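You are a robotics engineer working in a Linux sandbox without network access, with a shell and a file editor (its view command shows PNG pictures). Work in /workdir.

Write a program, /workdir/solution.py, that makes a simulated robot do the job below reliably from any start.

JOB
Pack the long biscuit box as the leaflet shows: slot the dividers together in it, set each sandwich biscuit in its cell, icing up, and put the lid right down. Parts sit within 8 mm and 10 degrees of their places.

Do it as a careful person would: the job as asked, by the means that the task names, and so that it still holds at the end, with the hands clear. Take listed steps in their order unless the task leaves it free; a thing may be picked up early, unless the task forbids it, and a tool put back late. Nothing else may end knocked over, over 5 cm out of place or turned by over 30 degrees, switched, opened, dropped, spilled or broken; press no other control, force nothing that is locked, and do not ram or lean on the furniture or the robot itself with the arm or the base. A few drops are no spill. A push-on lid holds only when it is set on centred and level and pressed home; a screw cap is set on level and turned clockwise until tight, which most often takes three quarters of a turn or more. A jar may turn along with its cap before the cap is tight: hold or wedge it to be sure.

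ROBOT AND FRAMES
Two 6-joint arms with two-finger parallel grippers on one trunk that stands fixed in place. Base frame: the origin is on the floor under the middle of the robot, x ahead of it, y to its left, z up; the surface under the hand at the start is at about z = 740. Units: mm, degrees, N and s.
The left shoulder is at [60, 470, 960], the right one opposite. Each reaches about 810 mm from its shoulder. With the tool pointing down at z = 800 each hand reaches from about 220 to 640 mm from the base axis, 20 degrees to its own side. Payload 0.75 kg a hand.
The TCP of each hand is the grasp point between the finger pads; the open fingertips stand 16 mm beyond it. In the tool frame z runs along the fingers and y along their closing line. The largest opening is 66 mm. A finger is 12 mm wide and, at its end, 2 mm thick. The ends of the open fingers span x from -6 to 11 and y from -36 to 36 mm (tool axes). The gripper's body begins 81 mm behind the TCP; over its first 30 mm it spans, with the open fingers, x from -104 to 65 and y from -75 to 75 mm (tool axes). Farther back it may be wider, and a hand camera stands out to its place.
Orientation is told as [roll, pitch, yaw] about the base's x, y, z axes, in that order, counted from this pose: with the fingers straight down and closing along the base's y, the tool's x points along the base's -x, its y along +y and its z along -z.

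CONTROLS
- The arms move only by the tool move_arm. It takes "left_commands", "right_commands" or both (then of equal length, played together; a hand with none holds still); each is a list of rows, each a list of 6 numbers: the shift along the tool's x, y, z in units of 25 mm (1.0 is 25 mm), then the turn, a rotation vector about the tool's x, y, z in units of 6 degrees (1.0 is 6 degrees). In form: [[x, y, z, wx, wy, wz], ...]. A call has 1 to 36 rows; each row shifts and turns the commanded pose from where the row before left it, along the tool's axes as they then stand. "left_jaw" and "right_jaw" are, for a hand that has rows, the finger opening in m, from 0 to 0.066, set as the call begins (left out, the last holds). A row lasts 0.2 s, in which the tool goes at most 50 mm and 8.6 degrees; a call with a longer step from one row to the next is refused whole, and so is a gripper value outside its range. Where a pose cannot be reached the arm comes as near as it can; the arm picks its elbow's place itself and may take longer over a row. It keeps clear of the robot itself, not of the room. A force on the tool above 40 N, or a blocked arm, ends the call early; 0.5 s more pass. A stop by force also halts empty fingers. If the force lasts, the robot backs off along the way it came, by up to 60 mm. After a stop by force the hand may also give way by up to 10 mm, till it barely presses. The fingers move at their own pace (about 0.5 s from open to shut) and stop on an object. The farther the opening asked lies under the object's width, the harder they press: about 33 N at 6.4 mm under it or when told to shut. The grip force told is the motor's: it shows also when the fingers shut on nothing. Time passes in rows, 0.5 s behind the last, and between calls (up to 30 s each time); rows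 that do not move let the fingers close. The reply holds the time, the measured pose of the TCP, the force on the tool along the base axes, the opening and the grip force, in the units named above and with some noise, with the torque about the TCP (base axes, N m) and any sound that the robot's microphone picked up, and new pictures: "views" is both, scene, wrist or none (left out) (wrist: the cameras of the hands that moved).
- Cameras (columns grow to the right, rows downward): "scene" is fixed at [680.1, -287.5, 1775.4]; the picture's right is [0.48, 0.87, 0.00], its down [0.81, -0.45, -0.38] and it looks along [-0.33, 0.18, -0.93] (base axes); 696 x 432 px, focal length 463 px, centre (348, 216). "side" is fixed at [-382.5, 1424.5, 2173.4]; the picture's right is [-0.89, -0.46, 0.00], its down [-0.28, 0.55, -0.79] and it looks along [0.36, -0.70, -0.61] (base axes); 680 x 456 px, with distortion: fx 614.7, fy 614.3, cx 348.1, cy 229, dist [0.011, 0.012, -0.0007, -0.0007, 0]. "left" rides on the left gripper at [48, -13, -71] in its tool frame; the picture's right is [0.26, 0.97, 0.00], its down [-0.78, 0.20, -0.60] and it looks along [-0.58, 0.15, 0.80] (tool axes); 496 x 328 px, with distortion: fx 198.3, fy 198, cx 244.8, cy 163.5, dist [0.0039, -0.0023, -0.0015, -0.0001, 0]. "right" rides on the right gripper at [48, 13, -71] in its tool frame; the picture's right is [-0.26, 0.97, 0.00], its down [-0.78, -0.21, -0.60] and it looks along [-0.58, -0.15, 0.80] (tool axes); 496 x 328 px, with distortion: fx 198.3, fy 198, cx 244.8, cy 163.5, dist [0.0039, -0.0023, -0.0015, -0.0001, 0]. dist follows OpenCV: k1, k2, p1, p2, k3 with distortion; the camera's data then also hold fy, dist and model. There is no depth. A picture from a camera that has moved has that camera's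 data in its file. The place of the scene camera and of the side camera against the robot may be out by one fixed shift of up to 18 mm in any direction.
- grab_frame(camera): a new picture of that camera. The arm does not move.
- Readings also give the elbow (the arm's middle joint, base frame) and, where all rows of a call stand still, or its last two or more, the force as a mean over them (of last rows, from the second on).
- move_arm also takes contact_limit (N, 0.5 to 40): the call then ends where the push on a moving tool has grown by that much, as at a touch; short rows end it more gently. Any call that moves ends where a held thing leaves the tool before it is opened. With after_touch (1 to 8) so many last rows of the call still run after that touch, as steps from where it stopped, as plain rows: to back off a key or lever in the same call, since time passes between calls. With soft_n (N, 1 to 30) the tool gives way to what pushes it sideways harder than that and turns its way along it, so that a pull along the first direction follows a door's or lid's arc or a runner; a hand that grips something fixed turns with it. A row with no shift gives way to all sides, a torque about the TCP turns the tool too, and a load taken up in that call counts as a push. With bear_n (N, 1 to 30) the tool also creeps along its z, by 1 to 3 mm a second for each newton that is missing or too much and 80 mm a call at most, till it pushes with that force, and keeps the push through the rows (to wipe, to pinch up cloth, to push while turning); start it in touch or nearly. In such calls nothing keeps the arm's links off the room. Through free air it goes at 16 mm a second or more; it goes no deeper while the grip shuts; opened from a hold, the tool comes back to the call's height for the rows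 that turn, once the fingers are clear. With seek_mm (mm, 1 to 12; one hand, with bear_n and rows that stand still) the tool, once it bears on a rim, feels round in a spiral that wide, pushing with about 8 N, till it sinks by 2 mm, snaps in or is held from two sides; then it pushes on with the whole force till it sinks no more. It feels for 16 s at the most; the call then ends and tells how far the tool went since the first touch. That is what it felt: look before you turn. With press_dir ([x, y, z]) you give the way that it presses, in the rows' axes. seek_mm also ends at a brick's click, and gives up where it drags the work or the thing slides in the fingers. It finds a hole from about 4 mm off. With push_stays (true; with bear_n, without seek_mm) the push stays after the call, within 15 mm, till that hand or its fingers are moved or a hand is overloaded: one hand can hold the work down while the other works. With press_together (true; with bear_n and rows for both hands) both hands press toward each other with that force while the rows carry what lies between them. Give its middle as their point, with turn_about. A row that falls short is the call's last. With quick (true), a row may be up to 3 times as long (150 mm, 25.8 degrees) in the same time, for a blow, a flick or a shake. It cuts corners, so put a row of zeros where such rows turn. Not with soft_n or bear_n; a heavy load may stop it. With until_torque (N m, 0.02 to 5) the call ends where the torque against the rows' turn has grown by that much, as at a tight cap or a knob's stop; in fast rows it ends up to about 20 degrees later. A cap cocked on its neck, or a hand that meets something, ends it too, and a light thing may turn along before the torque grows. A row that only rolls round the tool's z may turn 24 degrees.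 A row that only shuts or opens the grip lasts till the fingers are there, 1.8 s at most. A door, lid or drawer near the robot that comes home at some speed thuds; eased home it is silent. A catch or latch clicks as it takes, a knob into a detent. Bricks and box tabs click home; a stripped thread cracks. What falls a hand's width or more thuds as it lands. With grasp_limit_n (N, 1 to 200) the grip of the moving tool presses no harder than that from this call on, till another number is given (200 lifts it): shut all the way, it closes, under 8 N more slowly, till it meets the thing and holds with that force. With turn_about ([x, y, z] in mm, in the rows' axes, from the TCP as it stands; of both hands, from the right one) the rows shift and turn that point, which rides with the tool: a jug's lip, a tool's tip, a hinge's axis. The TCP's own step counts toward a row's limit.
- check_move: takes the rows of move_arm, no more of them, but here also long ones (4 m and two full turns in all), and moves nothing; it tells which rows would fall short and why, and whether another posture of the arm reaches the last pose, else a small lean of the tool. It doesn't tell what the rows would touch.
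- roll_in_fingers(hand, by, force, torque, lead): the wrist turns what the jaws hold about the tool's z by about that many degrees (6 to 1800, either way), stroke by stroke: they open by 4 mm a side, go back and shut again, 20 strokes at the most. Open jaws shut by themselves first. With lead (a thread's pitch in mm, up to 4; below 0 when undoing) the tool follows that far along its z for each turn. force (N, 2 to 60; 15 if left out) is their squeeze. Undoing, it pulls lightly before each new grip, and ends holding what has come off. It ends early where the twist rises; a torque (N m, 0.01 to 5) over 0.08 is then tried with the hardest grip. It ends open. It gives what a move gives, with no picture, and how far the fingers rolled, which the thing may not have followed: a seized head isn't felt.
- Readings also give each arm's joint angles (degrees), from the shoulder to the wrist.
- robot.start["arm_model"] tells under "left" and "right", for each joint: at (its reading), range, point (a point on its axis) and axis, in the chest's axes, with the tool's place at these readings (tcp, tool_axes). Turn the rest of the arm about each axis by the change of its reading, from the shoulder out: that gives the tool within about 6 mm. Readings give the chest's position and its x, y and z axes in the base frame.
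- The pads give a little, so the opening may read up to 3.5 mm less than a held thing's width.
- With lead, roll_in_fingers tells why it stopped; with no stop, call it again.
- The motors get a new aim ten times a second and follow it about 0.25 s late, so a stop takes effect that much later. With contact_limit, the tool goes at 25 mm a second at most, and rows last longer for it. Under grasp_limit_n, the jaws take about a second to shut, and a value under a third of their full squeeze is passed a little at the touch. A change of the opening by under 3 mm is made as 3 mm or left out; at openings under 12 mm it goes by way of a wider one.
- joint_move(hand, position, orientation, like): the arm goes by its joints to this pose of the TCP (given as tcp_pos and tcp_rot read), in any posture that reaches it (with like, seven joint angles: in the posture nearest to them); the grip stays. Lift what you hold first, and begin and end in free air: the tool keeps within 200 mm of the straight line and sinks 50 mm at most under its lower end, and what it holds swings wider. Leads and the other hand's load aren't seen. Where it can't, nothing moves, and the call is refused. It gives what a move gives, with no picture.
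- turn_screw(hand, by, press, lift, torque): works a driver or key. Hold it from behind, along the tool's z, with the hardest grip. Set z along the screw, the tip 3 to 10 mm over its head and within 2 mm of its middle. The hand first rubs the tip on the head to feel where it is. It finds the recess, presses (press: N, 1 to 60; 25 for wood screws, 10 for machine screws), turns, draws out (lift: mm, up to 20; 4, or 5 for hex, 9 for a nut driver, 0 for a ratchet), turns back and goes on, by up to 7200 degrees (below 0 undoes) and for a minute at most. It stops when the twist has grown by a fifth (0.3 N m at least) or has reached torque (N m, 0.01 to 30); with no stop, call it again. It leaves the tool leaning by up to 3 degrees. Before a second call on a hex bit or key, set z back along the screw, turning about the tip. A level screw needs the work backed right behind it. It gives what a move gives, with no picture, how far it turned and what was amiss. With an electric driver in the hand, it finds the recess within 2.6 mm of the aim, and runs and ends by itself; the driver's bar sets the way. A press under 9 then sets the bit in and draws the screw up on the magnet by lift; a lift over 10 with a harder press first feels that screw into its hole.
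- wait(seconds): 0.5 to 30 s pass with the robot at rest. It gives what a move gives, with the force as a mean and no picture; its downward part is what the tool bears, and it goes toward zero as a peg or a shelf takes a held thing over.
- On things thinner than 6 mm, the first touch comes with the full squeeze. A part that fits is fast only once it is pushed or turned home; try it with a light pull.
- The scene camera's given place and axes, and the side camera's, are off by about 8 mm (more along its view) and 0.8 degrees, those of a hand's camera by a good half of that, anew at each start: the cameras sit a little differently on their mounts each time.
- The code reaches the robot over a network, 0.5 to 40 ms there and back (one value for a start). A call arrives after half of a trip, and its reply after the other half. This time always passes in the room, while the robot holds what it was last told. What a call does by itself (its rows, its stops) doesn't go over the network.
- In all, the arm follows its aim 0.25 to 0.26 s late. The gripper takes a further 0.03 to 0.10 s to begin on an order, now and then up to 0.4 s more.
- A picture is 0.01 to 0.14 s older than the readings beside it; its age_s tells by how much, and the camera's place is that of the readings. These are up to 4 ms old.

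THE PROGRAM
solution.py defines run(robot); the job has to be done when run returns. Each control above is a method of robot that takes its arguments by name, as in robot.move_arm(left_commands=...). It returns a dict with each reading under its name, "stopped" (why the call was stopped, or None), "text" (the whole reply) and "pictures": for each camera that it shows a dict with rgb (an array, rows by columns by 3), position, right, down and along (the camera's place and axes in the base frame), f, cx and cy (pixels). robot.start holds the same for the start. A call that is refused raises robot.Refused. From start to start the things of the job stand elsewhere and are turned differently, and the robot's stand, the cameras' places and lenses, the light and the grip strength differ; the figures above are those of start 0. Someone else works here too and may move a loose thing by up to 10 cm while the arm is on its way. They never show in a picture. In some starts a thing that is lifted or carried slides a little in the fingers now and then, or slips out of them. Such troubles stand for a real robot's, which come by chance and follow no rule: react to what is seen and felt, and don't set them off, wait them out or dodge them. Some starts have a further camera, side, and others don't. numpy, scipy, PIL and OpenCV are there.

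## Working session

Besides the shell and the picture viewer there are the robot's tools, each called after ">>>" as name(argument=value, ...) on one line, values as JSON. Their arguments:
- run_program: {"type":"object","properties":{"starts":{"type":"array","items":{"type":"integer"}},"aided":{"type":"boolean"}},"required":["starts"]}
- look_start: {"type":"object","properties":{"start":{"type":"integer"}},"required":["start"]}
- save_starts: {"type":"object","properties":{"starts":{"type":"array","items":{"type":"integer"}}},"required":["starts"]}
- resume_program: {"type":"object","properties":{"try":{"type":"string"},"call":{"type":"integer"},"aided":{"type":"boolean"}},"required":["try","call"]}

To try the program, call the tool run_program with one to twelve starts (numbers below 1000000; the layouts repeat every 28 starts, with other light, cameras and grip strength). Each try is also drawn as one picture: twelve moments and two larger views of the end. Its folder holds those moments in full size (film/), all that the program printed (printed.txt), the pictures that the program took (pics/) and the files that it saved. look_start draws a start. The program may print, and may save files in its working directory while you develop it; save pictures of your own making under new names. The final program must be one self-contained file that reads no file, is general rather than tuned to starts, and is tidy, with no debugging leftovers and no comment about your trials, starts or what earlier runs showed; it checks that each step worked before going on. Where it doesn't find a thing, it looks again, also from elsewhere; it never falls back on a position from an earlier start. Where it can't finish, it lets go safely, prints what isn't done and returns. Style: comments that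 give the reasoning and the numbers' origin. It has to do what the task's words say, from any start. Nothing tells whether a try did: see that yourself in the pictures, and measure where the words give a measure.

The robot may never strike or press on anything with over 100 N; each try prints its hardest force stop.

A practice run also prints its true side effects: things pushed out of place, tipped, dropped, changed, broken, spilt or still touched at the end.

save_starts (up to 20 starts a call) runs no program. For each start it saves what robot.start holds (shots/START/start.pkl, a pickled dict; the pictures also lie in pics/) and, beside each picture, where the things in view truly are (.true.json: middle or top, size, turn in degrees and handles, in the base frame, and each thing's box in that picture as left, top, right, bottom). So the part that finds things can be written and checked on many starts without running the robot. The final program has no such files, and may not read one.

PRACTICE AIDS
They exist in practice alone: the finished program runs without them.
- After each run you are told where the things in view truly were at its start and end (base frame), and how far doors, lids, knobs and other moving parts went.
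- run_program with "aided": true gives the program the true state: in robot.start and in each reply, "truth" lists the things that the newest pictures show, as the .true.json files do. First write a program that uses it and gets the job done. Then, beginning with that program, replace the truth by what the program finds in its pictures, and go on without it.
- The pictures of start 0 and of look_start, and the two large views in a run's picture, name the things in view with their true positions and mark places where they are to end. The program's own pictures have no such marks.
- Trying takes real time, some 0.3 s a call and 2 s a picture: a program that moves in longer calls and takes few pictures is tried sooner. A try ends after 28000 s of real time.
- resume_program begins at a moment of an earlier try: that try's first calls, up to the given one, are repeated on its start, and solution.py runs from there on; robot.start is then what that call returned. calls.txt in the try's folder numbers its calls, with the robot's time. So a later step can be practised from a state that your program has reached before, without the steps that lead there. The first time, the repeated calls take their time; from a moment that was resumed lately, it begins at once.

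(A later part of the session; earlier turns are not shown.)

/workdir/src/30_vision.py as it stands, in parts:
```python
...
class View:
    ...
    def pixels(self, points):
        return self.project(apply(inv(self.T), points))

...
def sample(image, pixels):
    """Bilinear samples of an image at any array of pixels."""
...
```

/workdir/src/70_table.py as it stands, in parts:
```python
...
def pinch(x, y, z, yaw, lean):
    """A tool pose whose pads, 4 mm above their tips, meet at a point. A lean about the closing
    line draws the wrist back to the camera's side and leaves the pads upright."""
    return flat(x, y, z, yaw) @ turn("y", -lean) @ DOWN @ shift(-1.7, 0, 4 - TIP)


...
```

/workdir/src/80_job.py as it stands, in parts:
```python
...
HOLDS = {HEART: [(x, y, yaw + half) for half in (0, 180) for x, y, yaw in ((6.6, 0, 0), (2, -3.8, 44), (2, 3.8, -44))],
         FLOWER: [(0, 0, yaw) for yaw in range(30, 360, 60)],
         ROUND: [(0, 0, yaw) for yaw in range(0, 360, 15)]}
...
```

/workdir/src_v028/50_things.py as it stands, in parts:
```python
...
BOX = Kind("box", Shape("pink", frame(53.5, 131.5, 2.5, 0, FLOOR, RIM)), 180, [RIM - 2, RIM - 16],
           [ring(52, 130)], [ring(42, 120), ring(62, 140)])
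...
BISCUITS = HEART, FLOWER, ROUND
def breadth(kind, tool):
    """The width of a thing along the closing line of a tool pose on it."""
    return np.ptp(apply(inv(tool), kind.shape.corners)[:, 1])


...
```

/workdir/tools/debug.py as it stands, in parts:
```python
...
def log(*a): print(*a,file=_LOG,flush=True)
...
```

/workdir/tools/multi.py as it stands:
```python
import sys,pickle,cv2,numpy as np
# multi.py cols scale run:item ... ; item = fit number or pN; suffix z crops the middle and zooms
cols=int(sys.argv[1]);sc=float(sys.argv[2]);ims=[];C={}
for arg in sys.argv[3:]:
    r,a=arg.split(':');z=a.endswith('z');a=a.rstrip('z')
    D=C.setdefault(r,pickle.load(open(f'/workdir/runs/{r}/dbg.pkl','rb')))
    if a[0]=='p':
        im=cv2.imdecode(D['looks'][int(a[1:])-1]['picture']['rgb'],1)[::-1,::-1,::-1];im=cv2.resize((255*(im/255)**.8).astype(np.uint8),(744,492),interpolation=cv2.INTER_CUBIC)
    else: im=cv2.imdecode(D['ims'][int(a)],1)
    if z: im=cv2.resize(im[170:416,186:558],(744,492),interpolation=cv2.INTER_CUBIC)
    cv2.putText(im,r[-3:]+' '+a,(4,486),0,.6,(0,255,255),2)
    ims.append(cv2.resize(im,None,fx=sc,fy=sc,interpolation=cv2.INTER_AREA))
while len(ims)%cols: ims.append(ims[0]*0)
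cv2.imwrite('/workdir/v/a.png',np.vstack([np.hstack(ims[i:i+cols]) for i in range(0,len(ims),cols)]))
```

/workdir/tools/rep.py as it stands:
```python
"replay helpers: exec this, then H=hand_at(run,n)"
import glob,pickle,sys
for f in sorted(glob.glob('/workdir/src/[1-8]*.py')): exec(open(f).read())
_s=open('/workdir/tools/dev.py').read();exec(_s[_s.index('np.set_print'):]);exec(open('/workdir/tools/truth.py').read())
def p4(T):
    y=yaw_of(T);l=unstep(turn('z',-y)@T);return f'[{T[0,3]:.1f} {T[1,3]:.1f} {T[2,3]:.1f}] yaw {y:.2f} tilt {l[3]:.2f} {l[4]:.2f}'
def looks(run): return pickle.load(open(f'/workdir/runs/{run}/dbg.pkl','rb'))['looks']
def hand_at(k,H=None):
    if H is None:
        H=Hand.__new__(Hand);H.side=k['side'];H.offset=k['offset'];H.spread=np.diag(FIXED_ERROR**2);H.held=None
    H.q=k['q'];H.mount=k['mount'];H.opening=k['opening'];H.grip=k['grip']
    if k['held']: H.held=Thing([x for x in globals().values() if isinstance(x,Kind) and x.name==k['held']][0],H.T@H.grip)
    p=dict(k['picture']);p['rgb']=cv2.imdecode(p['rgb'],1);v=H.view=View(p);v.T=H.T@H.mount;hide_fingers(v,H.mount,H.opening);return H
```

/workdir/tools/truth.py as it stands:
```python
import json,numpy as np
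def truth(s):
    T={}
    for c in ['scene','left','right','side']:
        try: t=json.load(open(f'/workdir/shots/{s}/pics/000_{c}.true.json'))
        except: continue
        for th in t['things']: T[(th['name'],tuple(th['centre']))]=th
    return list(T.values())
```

```bash
cd /workdir && grep -n 'look\|measure flower\|TROUBLE\|locate' runs/029_start94/log.txt | sed -n '/look 6[0-9] /,$p' | head -50 | cut -c1-130; grep -n -B12 -A8 'shut r' runs/029_start92/log.txt | grep -v ' fit ' | sed -n '/look 4[0-9]/,$p' | head -10; grep -n '^shut\|-> flower\|IN BOX flower\|MEASURED flower' runs/029_start92/log.txt | cut -c1-110
```

```text
452:look 60 right t=478.0 open 66.0 [403.8 -160.7 788.8] yaw -11.41 tilt 1.04 -1.92
453:   fit 144 locate box m189 s0.83 pic 60 
470:look 61 left t=485.0 open 66.0 [307.8 250.4 789.1] yaw -27.84 tilt -0.16 -0.22
471:   fit 155 locate flower m72 s1.00 pic 61 
481:look 62 left t=504.4 open 30.3 [272.8 -20.1 797.7] yaw -59.79 tilt 0.20 0.52
488:look 63 right t=518.5 open 66.0 [269.0 -20.8 783.1] yaw 59.74 tilt 0.60 0.70
489:   fit 158 locate flower m66 s0.92 pic 63 
499:look 64 right t=536.8 open 30.6 [382.5 -207.8 801.9] yaw 76.14 tilt 0.26 0.06
502:   fit 161 locate box m325 s0.88 pic 64 
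506:look 65 right t=538.9 open 30.6 [376.0 -210.3 798.5] yaw 76.14 tilt 0.32 1.29
509:   fit 164 locate box m316 s0.84 pic 65 
515:look 66 right t=548.6 open 65.6 [374.6 -208.9 789.7] yaw 75.99 tilt 0.27 1.59
516:   fit 165 locate box m448 s0.87 pic 66 
518:   fit 166 measure flower m12 s0.17 pic 66 [ 0.4   1.87  0.58 -0.18 -0.01  0.63]
519:   fit 167 measure flower m15 s0.21 pic 66 [-1.41 -2.77 -0.44  0.31 -0.29  1.34]
522:look 67 right t=553.1 open 65.6 [362.3 -209.1 842.8] yaw 0.01 tilt -0.16 0.52
523:   fit 168 locate box m216 s0.96 pic 67 
525:   fit 169 measure flower m23 s0.32 pic 67 [-0.99  2.49 -0.21 -0.38 -0.22 -0.14]
526:   fit 170 measure flower m24 s0.33 pic 67 [-4.01  1.21 -0.56 -0.26 -0.7  -1.09]
529:look 68 right t=556.8 open 65.6 [369.4 -221.2 842.3] yaw 49.94 tilt 0.11 -0.49
530:   fit 171 locate box m357 s0.86 pic 68 
532:   fit 172 measure flower m18 s0.25 pic 68 [-0.87  1.96  0.44 -0.25 -0.21 -0.03]
533:   fit 173 measure flower m19 s0.26 pic 68 [-2.47 -1.74 -0.38  0.23 -0.45  0.19]
536:look 69 right t=561.7 open 65.6 [366.3 -202.7 841.9] yaw -35.55 tilt -0.55 0.53
537:   fit 174 locate box m233 s0.79 pic 69 
538:   fit 175 locate box m233 s0.79 pic 69 
539:   fit 176 locate box m95 s0.41 pic 69 
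541:   fit 177 measure flower m28 s0.39 pic 69 [-0.28  2.64 -0.03 -0.3  -0.32 -1.99]
542:   fit 178 measure flower m30 s0.42 pic 69 [-3.27  3.2  -0.79 -0.68 -0.44 -1.56]
544:TROUBLE the flower doesn't show in its place
546:look 70 right t=564.6 open 65.6 [335.5 -197.5 936.0] yaw -20.12 tilt -0.23 0.08
547:   fit 179 locate flower m32 s0.44 pic 70 
548:   fit 180 locate flower m34 s0.47 pic 70 
550:look 71 right t=568.5 open 65.6 [341.0 -236.3 935.9] yaw 35.18 tilt -0.11 -0.41
551:   fit 181 locate flower m28 s0.41 pic 71 
552:   fit 182 locate flower m22 s0.31 pic 71 
554:look 72 right t=573.5 open 65.6 [363.6 -187.9 937.5] yaw -59.73 tilt 0.08 5.15
555:   fit 183 locate flower m43 s0.60 pic 72 
556:   fit 184 locate flower m37 s0.51 pic 72 
558:look 73 right t=576.8 open 65.6 [378.2 -116.5 933.5] yaw -20.01 tilt -0.27 -0.10
559:   fit 185 locate flower m37 s0.51 pic 73 
560:   fit 186 locate flower m41 s0.57 pic 73 
562:look 74 right t=579.5 open 65.6 [238.3 -113.9 936.6] yaw -20.23 tilt 0.29 -0.02
563:   fit 187 locate flower m33 s0.48 pic 74 
564:   fit 188 locate flower m30 s0.42 pic 74 
566:look 75 right t=582.6 open 65.6 [480.7 -122.3 922.9] yaw -4.96 tilt -0.18 -9.73
568:look 76 right t=586.1 open 65.6 [378.5 -414.9 937.1] yaw -19.75 tilt 0.12 -0.35
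570:look 77 right t=588.7 open 65.6 [238.3 -416.7 937.5] yaw -20.16 tilt 0.20 -0.22
572:look 78 right t=592.7 open 65.6 [309.7 30.5 905.1] yaw 9.57 tilt -0.16 -19.60
574:look 79 right t=595.1 open 65.6 [201.8 36.5 926.9] yaw 9.83 tilt 0.28 -9.96
268-look 40 right t=287.7 open 0.8 [419.9 -107.0 805.0] yaw 27.37 tilt 0.08 0.27
272-      -> box [430.1 -17.9 739.9] yaw 4.55 tilt 0.00 0.00 off [-1.4  -0.42 -0.1   2.81  1.73 -3.32]
273-   IN BOX short divider [1.9 -80.1 51.0] yaw 22.82 tilt 0.05 0.08
--
413-   MEASURED short divider [-0.2 -0.4 -0.1] yaw -6.04 tilt -0.10 -0.07
414-      mv l by [-98.87 393.82  99.85] err [ 0.33  0.02 -0.21] str 316 sag [-0.06 -1.12 -0.38  0.24 -0.15 -0.24]
415-      mv r by [  94.29  453.94 -140.51] err [ 1.38 -0.45  0.18] str 556 sag [ 0.05 -1.65 -0.02  0.16 -0.16 -0.07]
416-look 54 right t=410.9 open 65.9 [416.0 14.8 800.0] yaw 5.14 tilt 0.21 -20.15
420-      -> box [433.0 -12.7 739.9] yaw 4.85 tilt 0.00 0.00 off [-1.4  -0.28 -0.07  2.68  1.43 -3.28]
421-      mv r by [ -1.4  -3.3 -15.7] err [0.41 1.8  0.96] str 553 sag [ 0.04 -1.65  0.03  0.15 -0.1   0.  ]
47:shut right 0.8 32.7 [314.1 -497.3 759.7] yaw 92.31 tilt -0.09 0.00
120:shut right 1.1 33.9 [494.4 -445.9 761.1] yaw 6.15 tilt -0.28 -19.76
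166:shut right 1.1 33.5 [488.3 -395.6 761.0] yaw 6.00 tilt 0.08 -14.87
207:shut right 0.8 33.2 [481.1 -345.5 761.8] yaw 5.83 tilt -0.04 -5.03
265:shut right 0.8 33.3 [474.7 -296.4 760.5] yaw 5.75 tilt 0.01 -0.02
314:      -> flower [389.8 242.2 743.9] yaw 14.30 tilt 0.00 0.00 off [-0.37  0.    0.06  1.49  0.97 -0.31]
316:      -> flower [468.5 194.9 744.0] yaw 14.20 tilt 0.00 0.00 off [-0.37  0.    0.06  1.51  0.99 -0.28]
331:      -> flower [311.4 289.6 744.0] yaw 14.15 tilt 0.00 0.00 off [-0.37  0.04  0.08  1.45  0.7  -0.28]
337:      -> flower [327.3 222.8 744.0] yaw 13.84 tilt 0.00 0.00 off [-0.37 -0.03  0.02  1.19  0.59 -0.26]
346:shut left 28.1 4.6 [442.9 315.4 756.5] yaw -124.08 tilt 0.04 0.16
372:      -> flower [312.3 287.9 744.0] yaw 15.22 tilt 0.00 0.00 off [-0.37 -0.1  -0.01  1.39  0.65 -0.31]
375:shut left 29.4 3.8 [313.4 288.4 755.5] yaw -14.84 tilt -0.04 -6.80
383:   IN BOX flower [27.5 53.7 43.0] yaw -0.16 tilt 0.17 -1.27
394:   MEASURED flower [-3.0 -0.3 0.2] yaw 0.44 tilt -0.23 -0.93
424:shut right 0.9 29.7 [415.4 10.9 765.4] yaw 4.86 tilt -0.19 -20.21
445:shut left 30.8 3.1 [538.8 207.4 757.1] yaw -29.07 tilt 0.03 -21.26
487:shut left 33.6 2.2 [388.5 307.2 755.4] yaw 15.09 tilt 0.07 -7.04
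505:shut right 30.2 2.9 [333.0 -20.7 751.8] yaw 13.14 tilt -0.28 -7.15
545:      -> flower [392.2 240.6 743.9] yaw 14.68 tilt 0.00 0.00 off [-0.37 -0.13 -0.    1.32  0.77 -0.32]
549:shut left 28.1 4.3 [394.4 239.8 755.2] yaw -15.44 tilt 0.13 -7.01
561:      -> flower [331.8 -15.8 740.0] yaw -32.00 tilt 0.00 0.00 off [-1.4  -0.41 -0.13  3.02  1.28 -3.27]
565:shut right 29.8 3.9 [333.7 -13.5 753.0] yaw 58.09 tilt -0.01 -0.20
575:   IN BOX flower [23.8 -104.0 46.8] yaw -1.73 tilt -2.12 0.84
587:   MEASURED flower [-1.8 -2.0 0.4] yaw 0.70 tilt -0.62 1.09
597:      -> flower [328.9 222.0 744.0] yaw 14.29 tilt 0.00 0.00 off [-0.37 -0.18 -0.06  1.33  0.53 -0.31]
602:shut left 31.0 3.1 [328.2 221.2 754.8] yaw -75.90 tilt -0.06 0.39
612:   IN BOX flower [-22.9 108.6 43.2] yaw -1.18 tilt -0.11 0.51
622:   IN BOX flower [-25.7 104.7 48.0] yaw -0.38 tilt -0.69 -0.01
631:   MEASURED flower [-0.9 2.5 0.9] yaw 0.70 tilt 0.01 0.35
654:shut left 28.7 4.4 [414.2 178.2 755.8] yaw -29.14 tilt -0.01 -0.25
699:shut left 30.8 3.4 [519.8 273.2 755.8] yaw -30.11 tilt 0.03 -13.71
733:      -> flower [470.7 194.2 744.0] yaw 14.68 tilt 0.00 0.00 off [-0.37  0.01  0.08  1.24  0.76 -0.37]
737:shut left 27.2 4.0 [474.4 192.1 756.1] yaw -15.25 tilt -0.28 -21.22
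745:   IN BOX flower [-23.7 -49.3 45.8] yaw 0.91 tilt 1.47 0.90
756:   MEASURED flower [1.6 -0.8 -0.2] yaw 0.73 tilt 0.09 0.29
781:shut right 0.8 33.0 [413.5 -38.1 763.7] yaw 5.25 tilt -0.02 -4.89
807:shut left 27.9 4.7 [348.5 163.0 754.9] yaw -29.44 tilt 0.06 -6.75
826:shut right 28.3 4.1 [335.0 -13.8 752.4] yaw -13.12 tilt 0.29 -0.15
901:   MEASURED flower [-2.0 -1.7 0.3] yaw -0.38 tilt -1.28 -2.28
904:   MEASURED flower [1.1 0.2 0.8] yaw -0.79 tilt -0.61 -1.40
913:   MEASURED flower [-1.7 -1.3 -0.6] yaw -0.10 tilt -0.32 -0.45
926:   MEASURED flower None
933:   MEASURED flower [-0.8 0.6 0.4] yaw 0.09 tilt -0.11 -0.37
958:shut right 45.2 22.0 [552.5 -39.2 766.0] yaw 1.64 tilt 0.28 -32.39
```

```bash
cd /workdir && python3 tools/multi.py 3 0.75 029_start94:166z 029_start94:169z 029_start94:172z 029_start94:p66z 029_start94:p67z 029_start94:p70z; python3 - <<'E'
exec(open('/workdir/tools/rep.py').read())
L=looks('029_start94');H=hand_at(L[66]);v=H.view
for p in [(371,-214),(376,-214),(366,-214),(371,-220),(413,-63)]:
    px=v.pixels(np.array([*p,764.]));c=sample(v.rgb,px[None])[0];print(p,px.round(),c.round(),np.log((c[[0,2]]+4)/(c[1]+4)).round(2))
E
sed -n 733,760p runs/029_start92/log.txt | cut -c1-130; sed -n 776,790p runs/029_start92/log.txt | cut -c1-130
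```

```text
(371, -214) [247. 103.] [78. 95. 66.] [-0.19 -0.35]
(376, -214) [249. 108.] [69. 93. 66.] [-0.29 -0.32]
(366, -214) [246.  97.] [114.  89.  54.] [ 0.24 -0.48]
(371, -220) [241. 105.] [86. 58. 32.] [ 0.37 -0.55]
(413, -63) [428. 104.] [160. 210. 163.] [-0.27 -0.25]
      -> flower [470.7 194.2 744.0] yaw 14.68 tilt 0.00 0.00 off [-0.37  0.01  0.08  1.24  0.76 -0.37]
      mv l by [  3.25   0.07 -16.98] err [-0.47  0.11 -0.55] str 424 sag [-0.14 -1.01 -0.41  0.5  -0.15 -0.52]
      mv l by [  0.47  -0.11 -15.45] err [ 1.33 -1.53  0.3 ] str 424 sag [-0.14 -1.01 -0.41  0.5  -0.15 -0.52]
      mv l by [-1.33  1.53 -0.3 ] err [ 0.46 -0.39 -1.32] str 424 sag [-0.14 -1.07 -0.41  0.44 -0.06 -0.42]
shut left 27.2 4.0 [474.4 192.1 756.1] yaw -15.25 tilt -0.28 -21.22
      mv l by [ 0.    0.   45.77] err [-0.66  0.58 -0.83] str 427 sag [-0.14 -1.07 -0.41  0.44 -0.06 -0.42]
      mv l by [ -62.71 -261.04    0.17] err [ 0.51  4.77 -2.3 ] str 580 sag [-0.2  -0.92 -0.81  0.37  0.03 -0.29]
look 84 left t=749.5 open 27.2 [412.2 -63.9 799.2] yaw -23.70 tilt 0.42 -20.87
   fit 268 <genexpr> flower m46 s0.85 pic 84 [-0.6  -0.28  1.05 -0.59  1.37 -0.35]
   fit 269 <genexpr> flower m47 s0.82 pic 84 [-1.66 -0.02  2.75 -1.93  0.99  0.02]
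   fit 270 locate box m239 s0.81 pic 84 
      -> box [428.2 -11.6 739.9] yaw 6.02 tilt 0.00 0.00 off [-0.37 -0.02  0.05  1.36  0.72 -0.31]
   IN BOX flower [-23.7 -49.3 45.8] yaw 0.91 tilt 1.47 0.90
      mv l by [-2.29 -2.67 -7.76] err [0.33 0.4  0.51] str 572 sag [-0.2  -0.87 -0.91  0.31  0.1  -0.29]
      mv l by [ -0.33  -0.4  -25.73] err [-0.82  1.61 -4.21] str 571 sag [-0.2  -0.87 -0.91  0.31  0.1  -0.29]
      mv l by [ 0.    0.   25.85] err [0.8  0.3  1.77] str 572 sag [-0.2  -0.87 -0.91  0.31  0.1  -0.29]
look 85 left t=759.0 open 65.9 [409.8 -64.9 790.9] yaw -24.20 tilt -0.17 -22.25
   fit 271 locate box m241 s0.72 pic 85 
   fit 272 locate box m140 s0.42 pic 85 
   fit 273 locate box m242 s0.72 pic 85 
      -> box [428.9 -10.2 739.9] yaw 5.63 tilt 0.00 0.00 off [-0.37  0.06  0.06  1.74  0.57 -0.21]
   fit 274 measure flower m43 s0.60 pic 85 [ 1.61 -0.83 -0.18  0.08  0.29  0.73]
   fit 275 measure flower m32 s0.44 pic 85 [-3.44  1.81 -4.68  1.66  2.86 -0.16]
   MEASURED flower [1.6 -0.8 -0.2] yaw 0.73 tilt 0.09 0.29
   fit 276 measure short divider m41 s0.91 pic 85 [-0.29 -0.1  -0.02 -0.37  0.2  -7.  ]
   fit 277 measure short divider m34 s0.65 pic 85 [-0.99 -0.67 -0.18  0.44 -0.34 -7.01]
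   fit 278 measure short divider m40 s0.89 pic 85 [-0.32 -0.15 -0.09 -0.39 -0.02  4.96]
   fit 279 measure short divider m0 s0.00 pic 85 [-0.12 -1.53  0.16  0.3  -0.14 -3.25]
      mv r by [  0.24  -0.7  -14.32] err [1.06 0.64 0.09] str 545 sag [-0.   -1.49 -0.09  0.16 -0.12 -0.16]
      mv r by [-1.06 -0.64 -0.09] err [-2.18 -2.27 -2.96] str 545 sag [-0.01 -1.52 -0.2   0.15 -0.17 -0.13]
      mv r by [2.18 2.27 2.96] err [-0.13 -0.35  0.1 ] str 545 sag [-0.03 -1.55 -0.13  0.2  -0.28 -0.1 ]
      mv r by [  0.13   0.35 -16.1 ] err [1.26 1.53 1.91] str 545 sag [-0.03 -1.55 -0.13  0.2  -0.28 -0.1 ]
      mv r by [-1.26 -1.53 -1.91] err [ 0.26  0.12 -0.39] str 545 sag [-0.04 -1.62 -0.01  0.24 -0.38 -0.09]
shut right 0.8 33.0 [413.5 -38.1 763.7] yaw 5.25 tilt -0.02 -4.89
      mv r by [ 0.    0.   24.47] err [1.26 1.8  2.4 ] str 547 sag [-0.04 -1.62 -0.01  0.24 -0.38 -0.09]
look 88 right t=787.2 open 65.7 [415.6 -35.5 792.6] yaw 5.40 tilt 0.39 -5.45
   fit 286 locate box m288 s0.87 pic 88 
      -> box [430.4 -10.3 739.9] yaw 5.51 tilt 0.00 0.00 off [-1.4  -0.29 -0.09  2.66  1.27 -3.31]
   fit 287 measure short divider m42 s0.67 pic 88 [-0.3   0.13 -0.14  0.33  0.11 -0.56]
   fit 288 measure short divider m35 s0.60 pic 88 [-0.08  1.06 -0.09 -0.42 -0.04 -0.49]
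   fit 289 measure short divider m42 s0.67 pic 88 [-0.26  0.07 -0.11  0.29  0.37 11.39]
   fit 290 measure short divider m54 s0.98 pic 88 [ -0.38   0.08  -0.06  -0.08  -0.16 -12.45]
   MEASURED short divider [-0.4 -0.0 -0.1] yaw -0.45 tilt -0.07 -0.16
```

View /workdir/v/a.png

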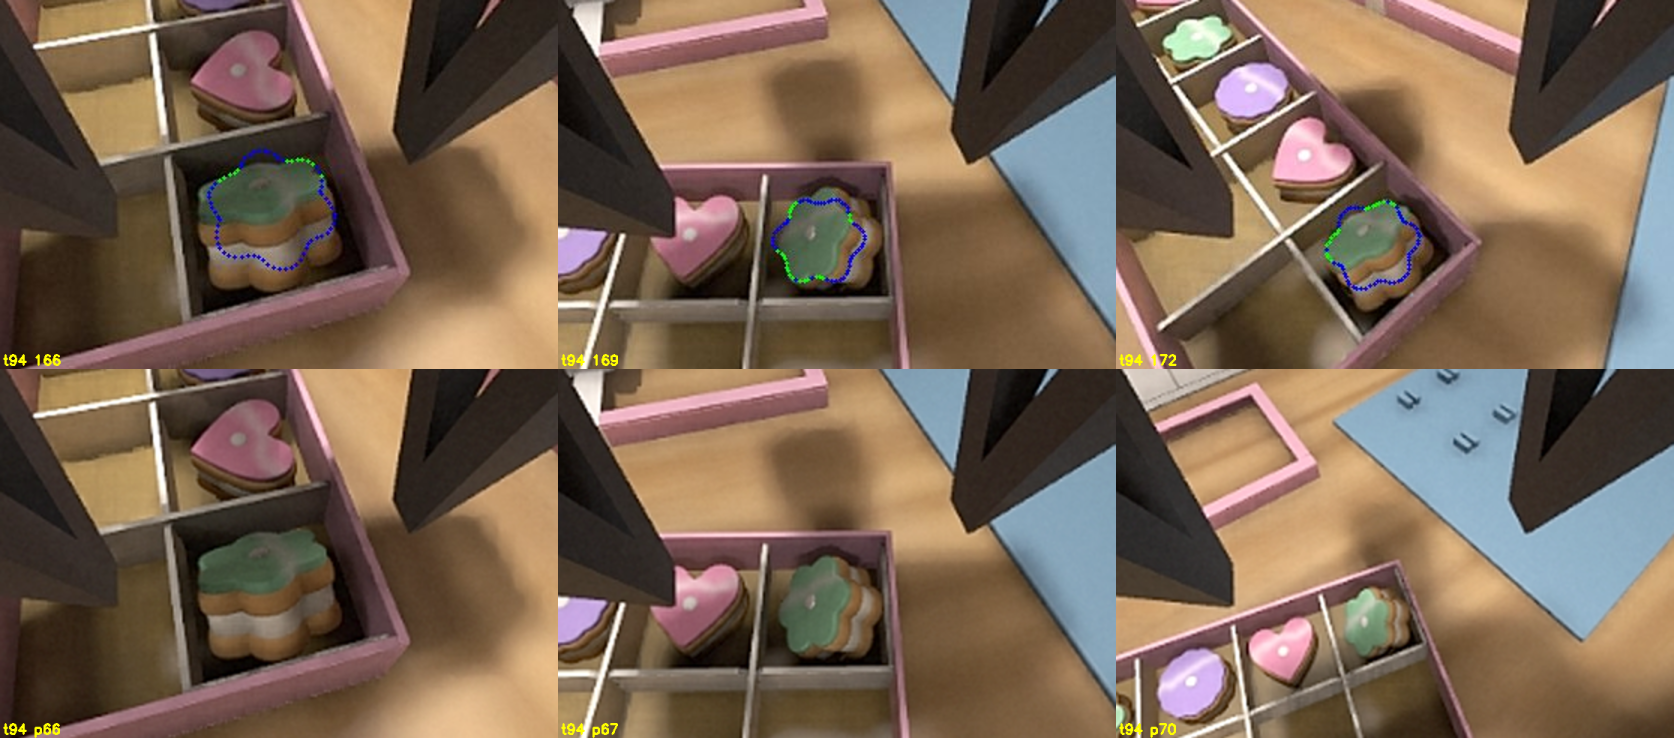

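```bash
cd /workdir && sed -n 497,517p runs/029_start94/log.txt | cut -c1-130; python3 tools/multi.py 3 0.75 029_start94:p64z 029_start94:162z 029_start94:164z 029_start92:p84z 029_start92:p85z 029_start92:274z; python3 - <<'E'
import re,glob,numpy as np
R={}
for f in sorted(glob.glob('/workdir/runs/02[89]_start*/log.txt')):
    last=None
    for l in open(f):
        m=re.match(r'\s+IN BOX (heart|flower|round biscuit) \[(.*?)\]',l)
        if m: p=[float(x) for x in m.group(2).split()];last=(m.group(1),26*np.sign(p[0]),52*round(p[1]/52))
        m=re.match(r'\s+MEASURED (heart|flower|round biscuit) \[(.*?)\]',l)
        if m and last: R.setdefault(last,[]).append([float(x) for x in m.group(2).split()]);last=None
for k,v in sorted(R.items(),key=lambda k:(-k[0][1],-k[0][2])): v=np.array(v);print(k,len(v),v.mean(0).round(1),v.std(0).round(1),np.abs(v).max(0))
E
```

```text
      mv r by [ 0.    0.   51.32] err [-0.11 -1.8  -1.02] str 501 sag [ 0.02 -0.97 -0.57 -0.14  0.03  0.11]
      mv r by [ 115.   -187.42    0.74] err [-0.7  -0.36 -0.4 ] str 420 sag [ 0.03 -1.   -0.54 -0.18 -0.06  0.12]
look 64 right t=536.8 open 30.6 [382.5 -207.8 801.9] yaw 76.14 tilt 0.26 0.06
   fit 159 <genexpr> flower m60 s0.98 pic 64 [-3.72 -0.02 -1.77  0.15 -1.12  0.29]
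   fit 160 <genexpr> flower m56 s0.92 pic 64 [-4.06 -0.07 -1.41  0.26 -2.    0.34]
   fit 161 locate box m325 s0.88 pic 64 
      -> box [377.8 -99.6 740.2] yaw -14.29 tilt 0.00 0.00 off [ 1.55 -0.13  0.01 -2.04 -2.48 -0.91]
   IN BOX flower [30.9 -100.6 51.5] yaw -0.06 tilt 1.29 0.22
      mv r by [-5.62 -1.88 -3.49] err [-0.   -1.59 -0.5 ] str 418 sag [ 0.1  -1.   -0.58 -0.22 -0.07  0.22]
look 65 right t=538.9 open 30.6 [376.0 -210.3 798.5] yaw 76.14 tilt 0.32 1.29
   fit 162 <genexpr> flower m59 s0.97 pic 65 [-0.38 -0.07  0.26  0.02 -0.63  0.03]
   fit 163 <genexpr> flower m61 s1.00 pic 65 [-0.85 -0.11  0.84 -0.02 -1.67  0.01]
   fit 164 locate box m316 s0.84 pic 65 
      -> box [377.0 -100.4 740.1] yaw -14.37 tilt 0.00 0.00 off [ 1.55 -0.14  0.03 -2.04 -2.29 -0.92]
   IN BOX flower [25.9 -104.8 47.3] yaw 0.19 tilt 0.32 0.27
      mv r by [ 0.27  0.81 -9.3 ] err [ 0.34 -0.44  0.23] str 418 sag [ 0.13 -0.99 -0.59 -0.23 -0.06  0.3 ]
      mv r by [ -0.34   0.44 -24.15] err [-1.38  0.59  0.23] str 415 sag [ 0.13 -0.99 -0.59 -0.23 -0.06  0.3 ]
      mv r by [ 0.    0.   23.48] err [-0.17 -0.71  0.09] str 417 sag [ 0.13 -0.99 -0.59 -0.23 -0.06  0.3 ]
look 66 right t=548.6 open 65.6 [374.6 -208.9 789.7] yaw 75.99 tilt 0.27 1.59
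   fit 165 locate box m448 s0.87 pic 66 
      -> box [378.7 -101.1 740.0] yaw -14.21 tilt 0.00 0.00 off [ 1.55 -0.24 -0.04 -2.58 -2.46 -0.89]
('heart', np.float64(26.0), 104) 24 [-0.6  0.3  0.5] [1.3 1.4 1.8] [3. 3. 9.]
('flower', np.float64(26.0), 52) 24 [-0.  -0.5  0.4] [1.4 1.3 0.6] [3.  4.1 1.9]
('round biscuit', np.float64(26.0), 0) 23 [ 0.4 -0.3  0.1] [1.3 1.8 0.8] [2.2 4.2 2.3]
('heart', np.float64(26.0), -52) 22 [-0.2  0.1  0.4] [1.2 1.3 0.6] [2.5 2.6 1.5]
('flower', np.float64(26.0), -104) 21 [-0.6 -0.2  0.7] [1.2 1.3 0.7] [2.8 3.  2.2]
('flower', np.float64(-26.0), 104) 21 [-0.1  0.4  0.7] [0.7 1.2 0.6] [1.3 2.7 1.9]
('heart', np.float64(-26.0), 52) 20 [-0.4 -1.2  0.1] [1.2 1.4 0.6] [3.2 4.3 1.5]
('round biscuit', np.float64(-26.0), 0) 20 [ 0.4 -0.8 -0.1] [0.8 1.4 0.3] [2.2 3.2 0.8]
('flower', np.float64(-26.0), -52) 20 [0.  0.1 0.3] [1.3 0.9 0.7] [3.4 2.1 1.8]
('heart', np.float64(-26.0), -104) 20 [-1.3 -0.1 -0.3] [1.4 1.  0.4] [4.7 3.  0.9]
```

View /workdir/v/a.png

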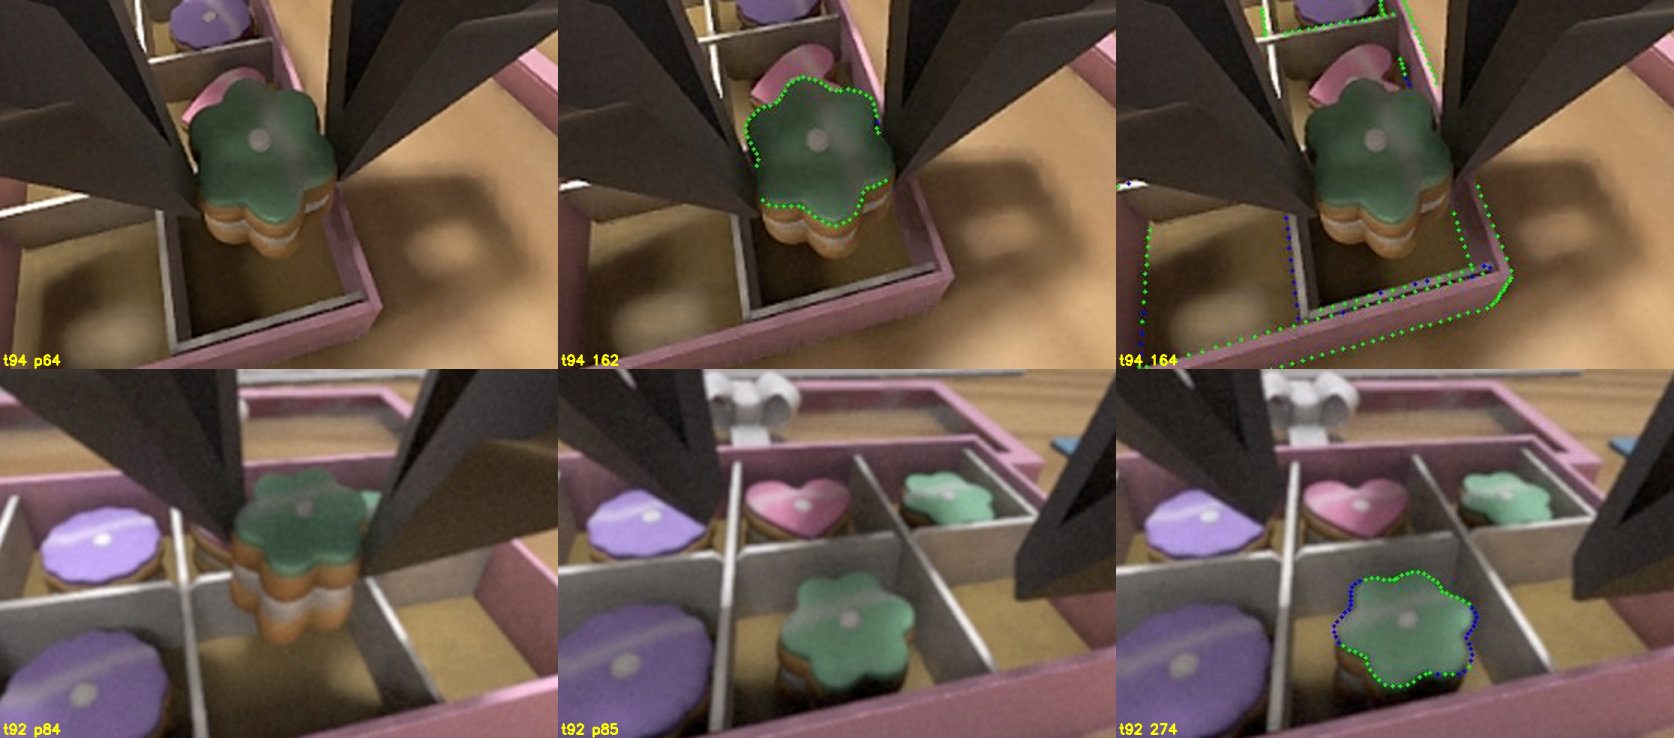

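```bash
cd /workdir && python3 - <<'E'
import re,glob,numpy as np
for f in sorted(glob.glob('/workdir/runs/02[789]_start*/log.txt')):
    kind=None;out={};card=[]
    for l in open(f):
        m=re.match(r'\s+-> (\w+)',l)
        if m: kind=m.group(1)
        m=re.match(r'shut (\w)\w+ (\S+) (\S+) \[\S+ \S+ (\S+)\] yaw \S+ tilt \S+ (\S+)',l)
        if m and kind in('heart','flower','round'): out.setdefault(m.group(1)+kind[0],[]).append(f'{m.group(2)}/{float(m.group(3)):.0f}')
        elif m and kind in('short','long'): card.append(float(m.group(3)))
    print(f.split('/')[-2][-3:],f'{np.median(card):.0f}N',' | '.join(k+' '+' '.join(v) for k,v in sorted(out.items()) if k[1]!='h'))
E
python3 - <<'E'
exec(open('/workdir/tools/rep.py').read())
for k in BISCUITS:
    for h in HOLDS[k][:3]: print(k.name,h,round(breadth(k,pinch(h[0],h[1],16.5,h[2],0)),1))
E
grep -n 'grasp_limit' runs/029_start92/calls.txt | sed -n 1,3p | cut -c1-300; grep -n -A3 'grasp_limit_n.\{0,3\} *3' runs/029_start92/calls.txt | sed -n 1,14p | cut -c1-260
```

```text
t28 33N lf 30.5/3 29.4/4 29.4/4 30.5/4 | lr 33.5/2 31.9/5 | rf 30.8/3 30.8/3 | rr 32.1/3
t29 32N lf 29.6/5 30.6/3 29.6/5 29.9/4 | lr 30.6/5 32.3/3 | rf 29.9/4
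t33 24N 
t37 33N lf 29.6/5 29.6/5 30.0/5 30.4/4 | lr 31.2/4 33.2/3 | rf 30.4/4 31.2/3 29.6/5 | rr 31.2/4 31.6/4
t45 26N lf 32.2/2 31.8/2 32.2/2 30.2/4 | lr 33.6/2 31.8/3 | rf 30.0/5
t47 33N lf 30.2/4 32.2/2 28.1/5 31.0/3 | lr 31.4/5 33.0/2 | rf 30.1/5 29.8/5
t58 24N lf 31.6/2 31.3/2 30.4/3 31.6/2 | lr 31.9/3 32.9/2 | rf 30.1/4
t60 33N lf 28.6/4 28.9/5 31.1/2 29.2/4 | lr 28.6/5 32.4/3 | rf 28.4/4 28.1/5
t61 33N lf 30.4/4 | lr 31.4/5 33.3/2 33.3/2
t67 33N lf 29.8/5 29.9/4 31.0/4 29.8/5 | lr 33.0/2 33.9/2 | rf 29.1/6 29.3/4 30.6/4 | rr 30.6/5 33.4/2
t69 20N lf 32.1/2 31.3/2 | lr 34.2/2 | rf 32.1/2 31.9/2 | rr 33.6/2
t70 33N lf 30.4/3 30.0/4 | lr 30.8/4
t71 31N lf 29.0/4 31.7/2 | lr 31.4/4 30.7/4 | rf 28.4/4 30.0/3 32.0/2 | rr 32.3/2 31.0/4
t73 22N lf 31.8/1 31.8/3 31.2/3 32.1/2 | lr 32.4/3 33.6/2 | rf 32.4/2
t74 29N lf 31.2/3 32.0/2 29.2/5 30.4/4 | lr 33.5/2 32.4/3 | rf 29.2/4
t77 33N lf 29.4/4 29.8/4 31.0/3 30.4/3 | lr 31.7/4 32.3/3 | rf 30.4/4 29.8/3
t78 33N lf 30.1/3 28.9/4 31.0/3 32.2/2 | lr 29.2/4 32.2/3 | rf 30.9/2
t80 30N lf 30.6/4 31.4/4 30.6/4 31.0/4 | lr 32.6/4 31.4/5 | rf 29.8/5 32.3/2
100 25N lf 30.4/3 30.8/2 29.6/4 30.4/3 | lr 32.8/2 31.6/3 | rf 30.2/3 30.0/3 | rr 32.8/2 32.0/3
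104 24N lf 30.7/3 32.1/2 30.2/4 30.9/4 | lr 32.5/2 33.2/2 | rf 30.4/3 31.5/2
107 25N lf 31.4/2 31.0/3 | lr 32.7/3 32.3/3 | rf 32.0/2 29.7/4 31.0/3 | rr 32.3/2 32.0/3
109 30N lf 31.7/2 30.4/4 30.2/5 31.2/3 | lr 31.7/4 30.9/5 | rf 30.7/4 30.2/4
110 33N lf 30.8/4 31.9/2 30.0/4 29.6/5 | lr 31.2/5 31.2/4 | rf 30.8/4 30.0/5 | rr 31.5/4
111 33N lf 30.2/4 30.2/4 30.2/4 30.2/4 | lr 31.1/4 30.2/5 | rf 31.1/3 29.1/5
t87 26N lf 31.0/3 31.9/2 30.6/4 32.4/2 | lr 32.5/3 31.9/4 | rf 30.4/4 31.3/3
t90 22N lf 30.8/2 32.1/2 31.3/3 32.1/2 | lr 33.0/2 32.1/3 | rf 32.0/2 32.1/2
t91 25N lf 30.4/3 30.8/3 | lr 32.2/2 31.6/3 | rf 29.8/4 30.6/3 | rr 33.4/2 31.8/3
t92 33N lf 29.4/4 28.1/4 31.0/3 27.2/4 | lr 30.8/3 30.8/3 | rf 29.8/4
t94 33N lf 30.3/4 30.3/4 29.2/5 | lr 31.3/4 | rf 30.8/4 30.9/4 29.6/5 30.1/5 29.8/4
t96 24N lf 32.8/2 32.2/2 31.1/4 30.8/4 | lr 33.6/2 33.9/2 | rf 30.8/3 32.2/2 | rr 33.3/2 33.6/2
heart (6.6, 0, 0) 38.0
heart (2, -3.8, 44) 35.3
heart (2, 3.8, -44) 34.5
flower (0, 0, 30) 34.5
flower (0, 0, 90) 34.5
flower (0, 0, 150) 34.5
round biscuit (0, 0, 0) 37.8
round biscuit (0, 0, 15) 37.0
round biscuit (0, 0, 30) 37.8
```

```bash
cd /workdir && grep -v ' mv ' runs/029_start107/log.txt | head -42 | cut -c1-120; echo; grep -v ' mv ' runs/029_start111/log.txt | grep -B45 -m1 -A50 'no short' | cut -c1-120 | sed -n '18,200p' | grep -v '^look' | head -60
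```

```text
look 1 right t=6.6 open 66.0 [374.5 -131.1 933.6] yaw 0.10 tilt -0.40 0.20
   fit 1 locate box m412 s0.97 pic 1 
      -> box [421.5 -170.1 740.0] yaw -12.58 tilt 0.00 0.00 off [-0.04 -0.3  -0.18  1.24  0.75 -0.06]
look 2 right t=9.5 open 66.0 [399.3 -170.1 902.3] yaw 0.11 tilt 0.01 -0.03
   fit 2 locate box m320 s0.92 pic 2 
      -> box [422.7 -168.7 740.0] yaw -11.33 tilt 0.00 0.00 off [-0.02 -0.37 -0.11  1.32  0.87 -1.48]
look 3 right t=12.4 open 66.0 [422.5 -103.6 873.3] yaw -29.88 tilt -0.18 0.13
   fit 3 locate box m326 s0.94 pic 3 
      -> box [423.0 -168.2 740.0] yaw -11.33 tilt 0.00 0.00 off [-0.03 -0.34 -0.1   1.19  0.56 -1.44]
look 4 right t=16.7 open 66.0 [401.5 -235.1 875.0] yaw 44.86 tilt -0.04 -0.15
   fit 4 locate box m306 s0.96 pic 4 
      -> box [423.3 -168.1 740.0] yaw -10.78 tilt 0.00 0.00 off [ 0.01 -0.41  0.02  1.08  0.95 -1.87]
look 5 left t=23.5 open 66.0 [328.6 -87.9 894.7] yaw -39.86 tilt 0.19 -24.60
look 6 left t=27.0 open 66.0 [267.7 -125.9 858.1] yaw -14.96 tilt 0.08 -39.60
look 7 left t=30.6 open 66.0 [343.9 -73.6 900.1] yaw -50.03 tilt 0.28 -25.00
look 8 left t=33.9 open 66.0 [364.5 -11.2 918.3] yaw -25.13 tilt -0.20 -14.90
look 9 left t=37.0 open 66.0 [223.8 -36.6 922.6] yaw -10.08 tilt 0.20 -9.90
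look 10 left t=40.7 open 66.0 [474.7 8.1 885.2] yaw -25.10 tilt 0.00 -29.80
look 11 left t=44.9 open 66.0 [408.1 174.0 935.6] yaw 19.90 tilt -0.20 -0.20
look 12 left t=47.9 open 66.0 [258.9 174.3 936.1] yaw 20.10 tilt -0.20 -0.10
look 13 left t=51.7 open 66.0 [522.1 183.0 923.4] yaw 4.92 tilt 0.20 -9.70
look 14 left t=55.1 open 66.0 [407.4 404.9 937.1] yaw 19.90 tilt -0.10 -0.00
look 15 left t=58.1 open 66.0 [258.7 405.0 936.3] yaw 20.10 tilt -0.10 -0.20
look 16 left t=61.9 open 66.0 [558.5 404.9 933.7] yaw 20.10 tilt 0.10 0.20
TROUBLE no box is to be seen
look 17 right t=67.8 open 66.0 [376.9 -116.3 933.7] yaw -20.10 tilt -0.40 0.20
   fit 5 locate box m414 s0.98 pic 17 
      -> box [421.5 -170.9 740.0] yaw -12.58 tilt 0.00 0.00 off [-0.02 -0.27 -0.16  1.13  0.64 -0.05]
look 18 right t=71.0 open 66.0 [398.7 -170.4 903.8] yaw -0.05 tilt 0.06 -0.24
   fit 6 locate box m409 s0.93 pic 18 
      -> box [423.2 -169.1 740.0] yaw -11.04 tilt 0.00 0.00 off [-0.03 -0.37 -0.05  1.23  0.81 -1.65]
look 19 right t=73.9 open 66.0 [423.0 -105.6 873.2] yaw -29.90 tilt -0.40 0.06
   fit 7 locate box m320 s0.92 pic 19 
      -> box [423.5 -168.7 740.0] yaw -10.93 tilt 0.00 0.00 off [-0.05 -0.38 -0.07  1.17  0.56 -1.84]
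look 20 right t=78.2 open 66.0 [403.3 -236.7 875.7] yaw 45.05 tilt -0.17 -0.45
   fit 8 locate box m294 s0.94 pic 20 
      -> box [423.6 -168.7 740.0] yaw -10.72 tilt 0.00 0.00 off [-0.03 -0.37  0.01  1.05  0.91 -2.  ]
look 21 left t=84.9 open 66.0 [337.7 -80.7 896.8] yaw -44.86 tilt 0.19 -24.70
look 22 left t=87.6 open 66.0 [323.5 -97.0 896.7] yaw -35.16 tilt 0.19 -24.60
look 23 left t=90.7 open 66.0 [352.6 -67.8 900.9] yaw -55.13 tilt 0.28 -25.40
look 24 left t=94.0 open 66.0 [368.2 -3.4 917.3] yaw -30.09 tilt 0.10 -15.10
   fit 9 locate box m348 s0.89 pic 24 

   IN BOX short divider [-1.0 -25.0 25.9] yaw 0.11 tilt -0.31 0.60
   fit 64 locate box m349 s0.97 pic 33 
      -> box [362.6 -99.3 740.2] yaw -2.29 tilt 0.00 0.00 off [ 2.54  0.02 -0.2  -4.9  -1.07 -1.52]
   fit 65 measure short divider m47 s0.82 pic 33 [-0.54  0.14 -0.25  0.3   0.16  0.07]
   fit 66 measure short divider m40 s0.75 pic 33 [-0.06  0.9  -0.11 -0.45  0.02  0.14]
   fit 67 measure short divider m47 s0.82 pic 33 [-0.5   0.04 -0.23  0.26  0.39 12.03]
   fit 68 measure short divider m47 s0.82 pic 33 [ -0.54   0.27  -0.28   0.31  -0.07 -11.87]
   MEASURED short divider [-0.5 0.1 -0.3] yaw 0.07 tilt 0.30 0.16
   fit 69 locate short divider m44 s0.52 pic 34 
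   fit 70 locate short divider m50 s0.67 pic 36 
   fit 71 locate short divider m25 s0.38 pic 38 
   fit 72 locate short divider m18 s0.21 pic 38 
   fit 73 locate short divider m38 s0.45 pic 39 
   fit 74 locate short divider m59 s0.63 pic 41 
   fit 75 locate short divider m34 s0.56 pic 45 
TROUBLE no short divider is to be seen
   fit 76 locate short divider m58 s0.68 pic 51 
   fit 77 locate short divider m59 s0.63 pic 53 
   fit 78 locate short divider m23 s0.27 pic 57 
TROUBLE no short divider is to be seen
   fit 79 locate short divider m26 s0.46 pic 59 
   fit 80 locate short divider m59 s0.69 pic 60 
   fit 81 locate short divider m22 s0.34 pic 62 
   fit 82 locate short divider m41 s0.47 pic 63 
   fit 83 locate short divider m39 s0.45 pic 63 
   fit 84 locate short divider m42 s0.48 pic 63 
   fit 85 locate short divider m47 s0.56 pic 64 
   fit 86 locate short divider m31 s0.36 pic 65 
   fit 87 locate short divider m37 s0.50 pic 66 
   fit 88 locate short divider m20 s0.29 pic 69 
   fit 89 locate short divider m16 s0.25 pic 69 
TROUBLE no short divider is to be seen
   fit 90 locate short divider m52 s0.62 pic 70 
   fit 91 locate short divider m36 s0.42 pic 75 
```

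```bash
cd /workdir && grep 'locate short' runs/029_start111/log.txt | sed -n '1,8p;26,45p' | cut -c1-100 | tr '\n' ';'; python3 tools/multi.py 3 0.75 029_start107:p5 029_start107:p8 029_start107:9 029_start111:69 029_start111:70 029_start111:74 029_start111:p35 029_start111:80 029_start111:85
```

```text
   fit 25 locate short divider m70 s0.82 pic 20 ;   fit 26 locate short divider m40 s0.50 pic 20 ;   fit 27 locate short divider m81 s0.94 pic 20 ;   fit 28 locate short divider m72 s0.94 pic 21 ;   fit 42 locate short divider m63 s0.91 pic 25 ;   fit 56 locate short divider m68 s0.81 pic 29 ;   fit 57 locate short divider m59 s0.84 pic 30 ;   fit 69 locate short divider m44 s0.52 pic 34 ;   fit 87 locate short divider m37 s0.50 pic 66 ;   fit 88 locate short divider m20 s0.29 pic 69 ;   fit 89 locate short divider m16 s0.25 pic 69 ;   fit 90 locate short divider m52 s0.62 pic 70 ;   fit 91 locate short divider m36 s0.42 pic 75 ;   fit 92 locate short divider m68 s0.73 pic 77 ;   fit 93 locate short divider m41 s0.59 pic 78 ;
```

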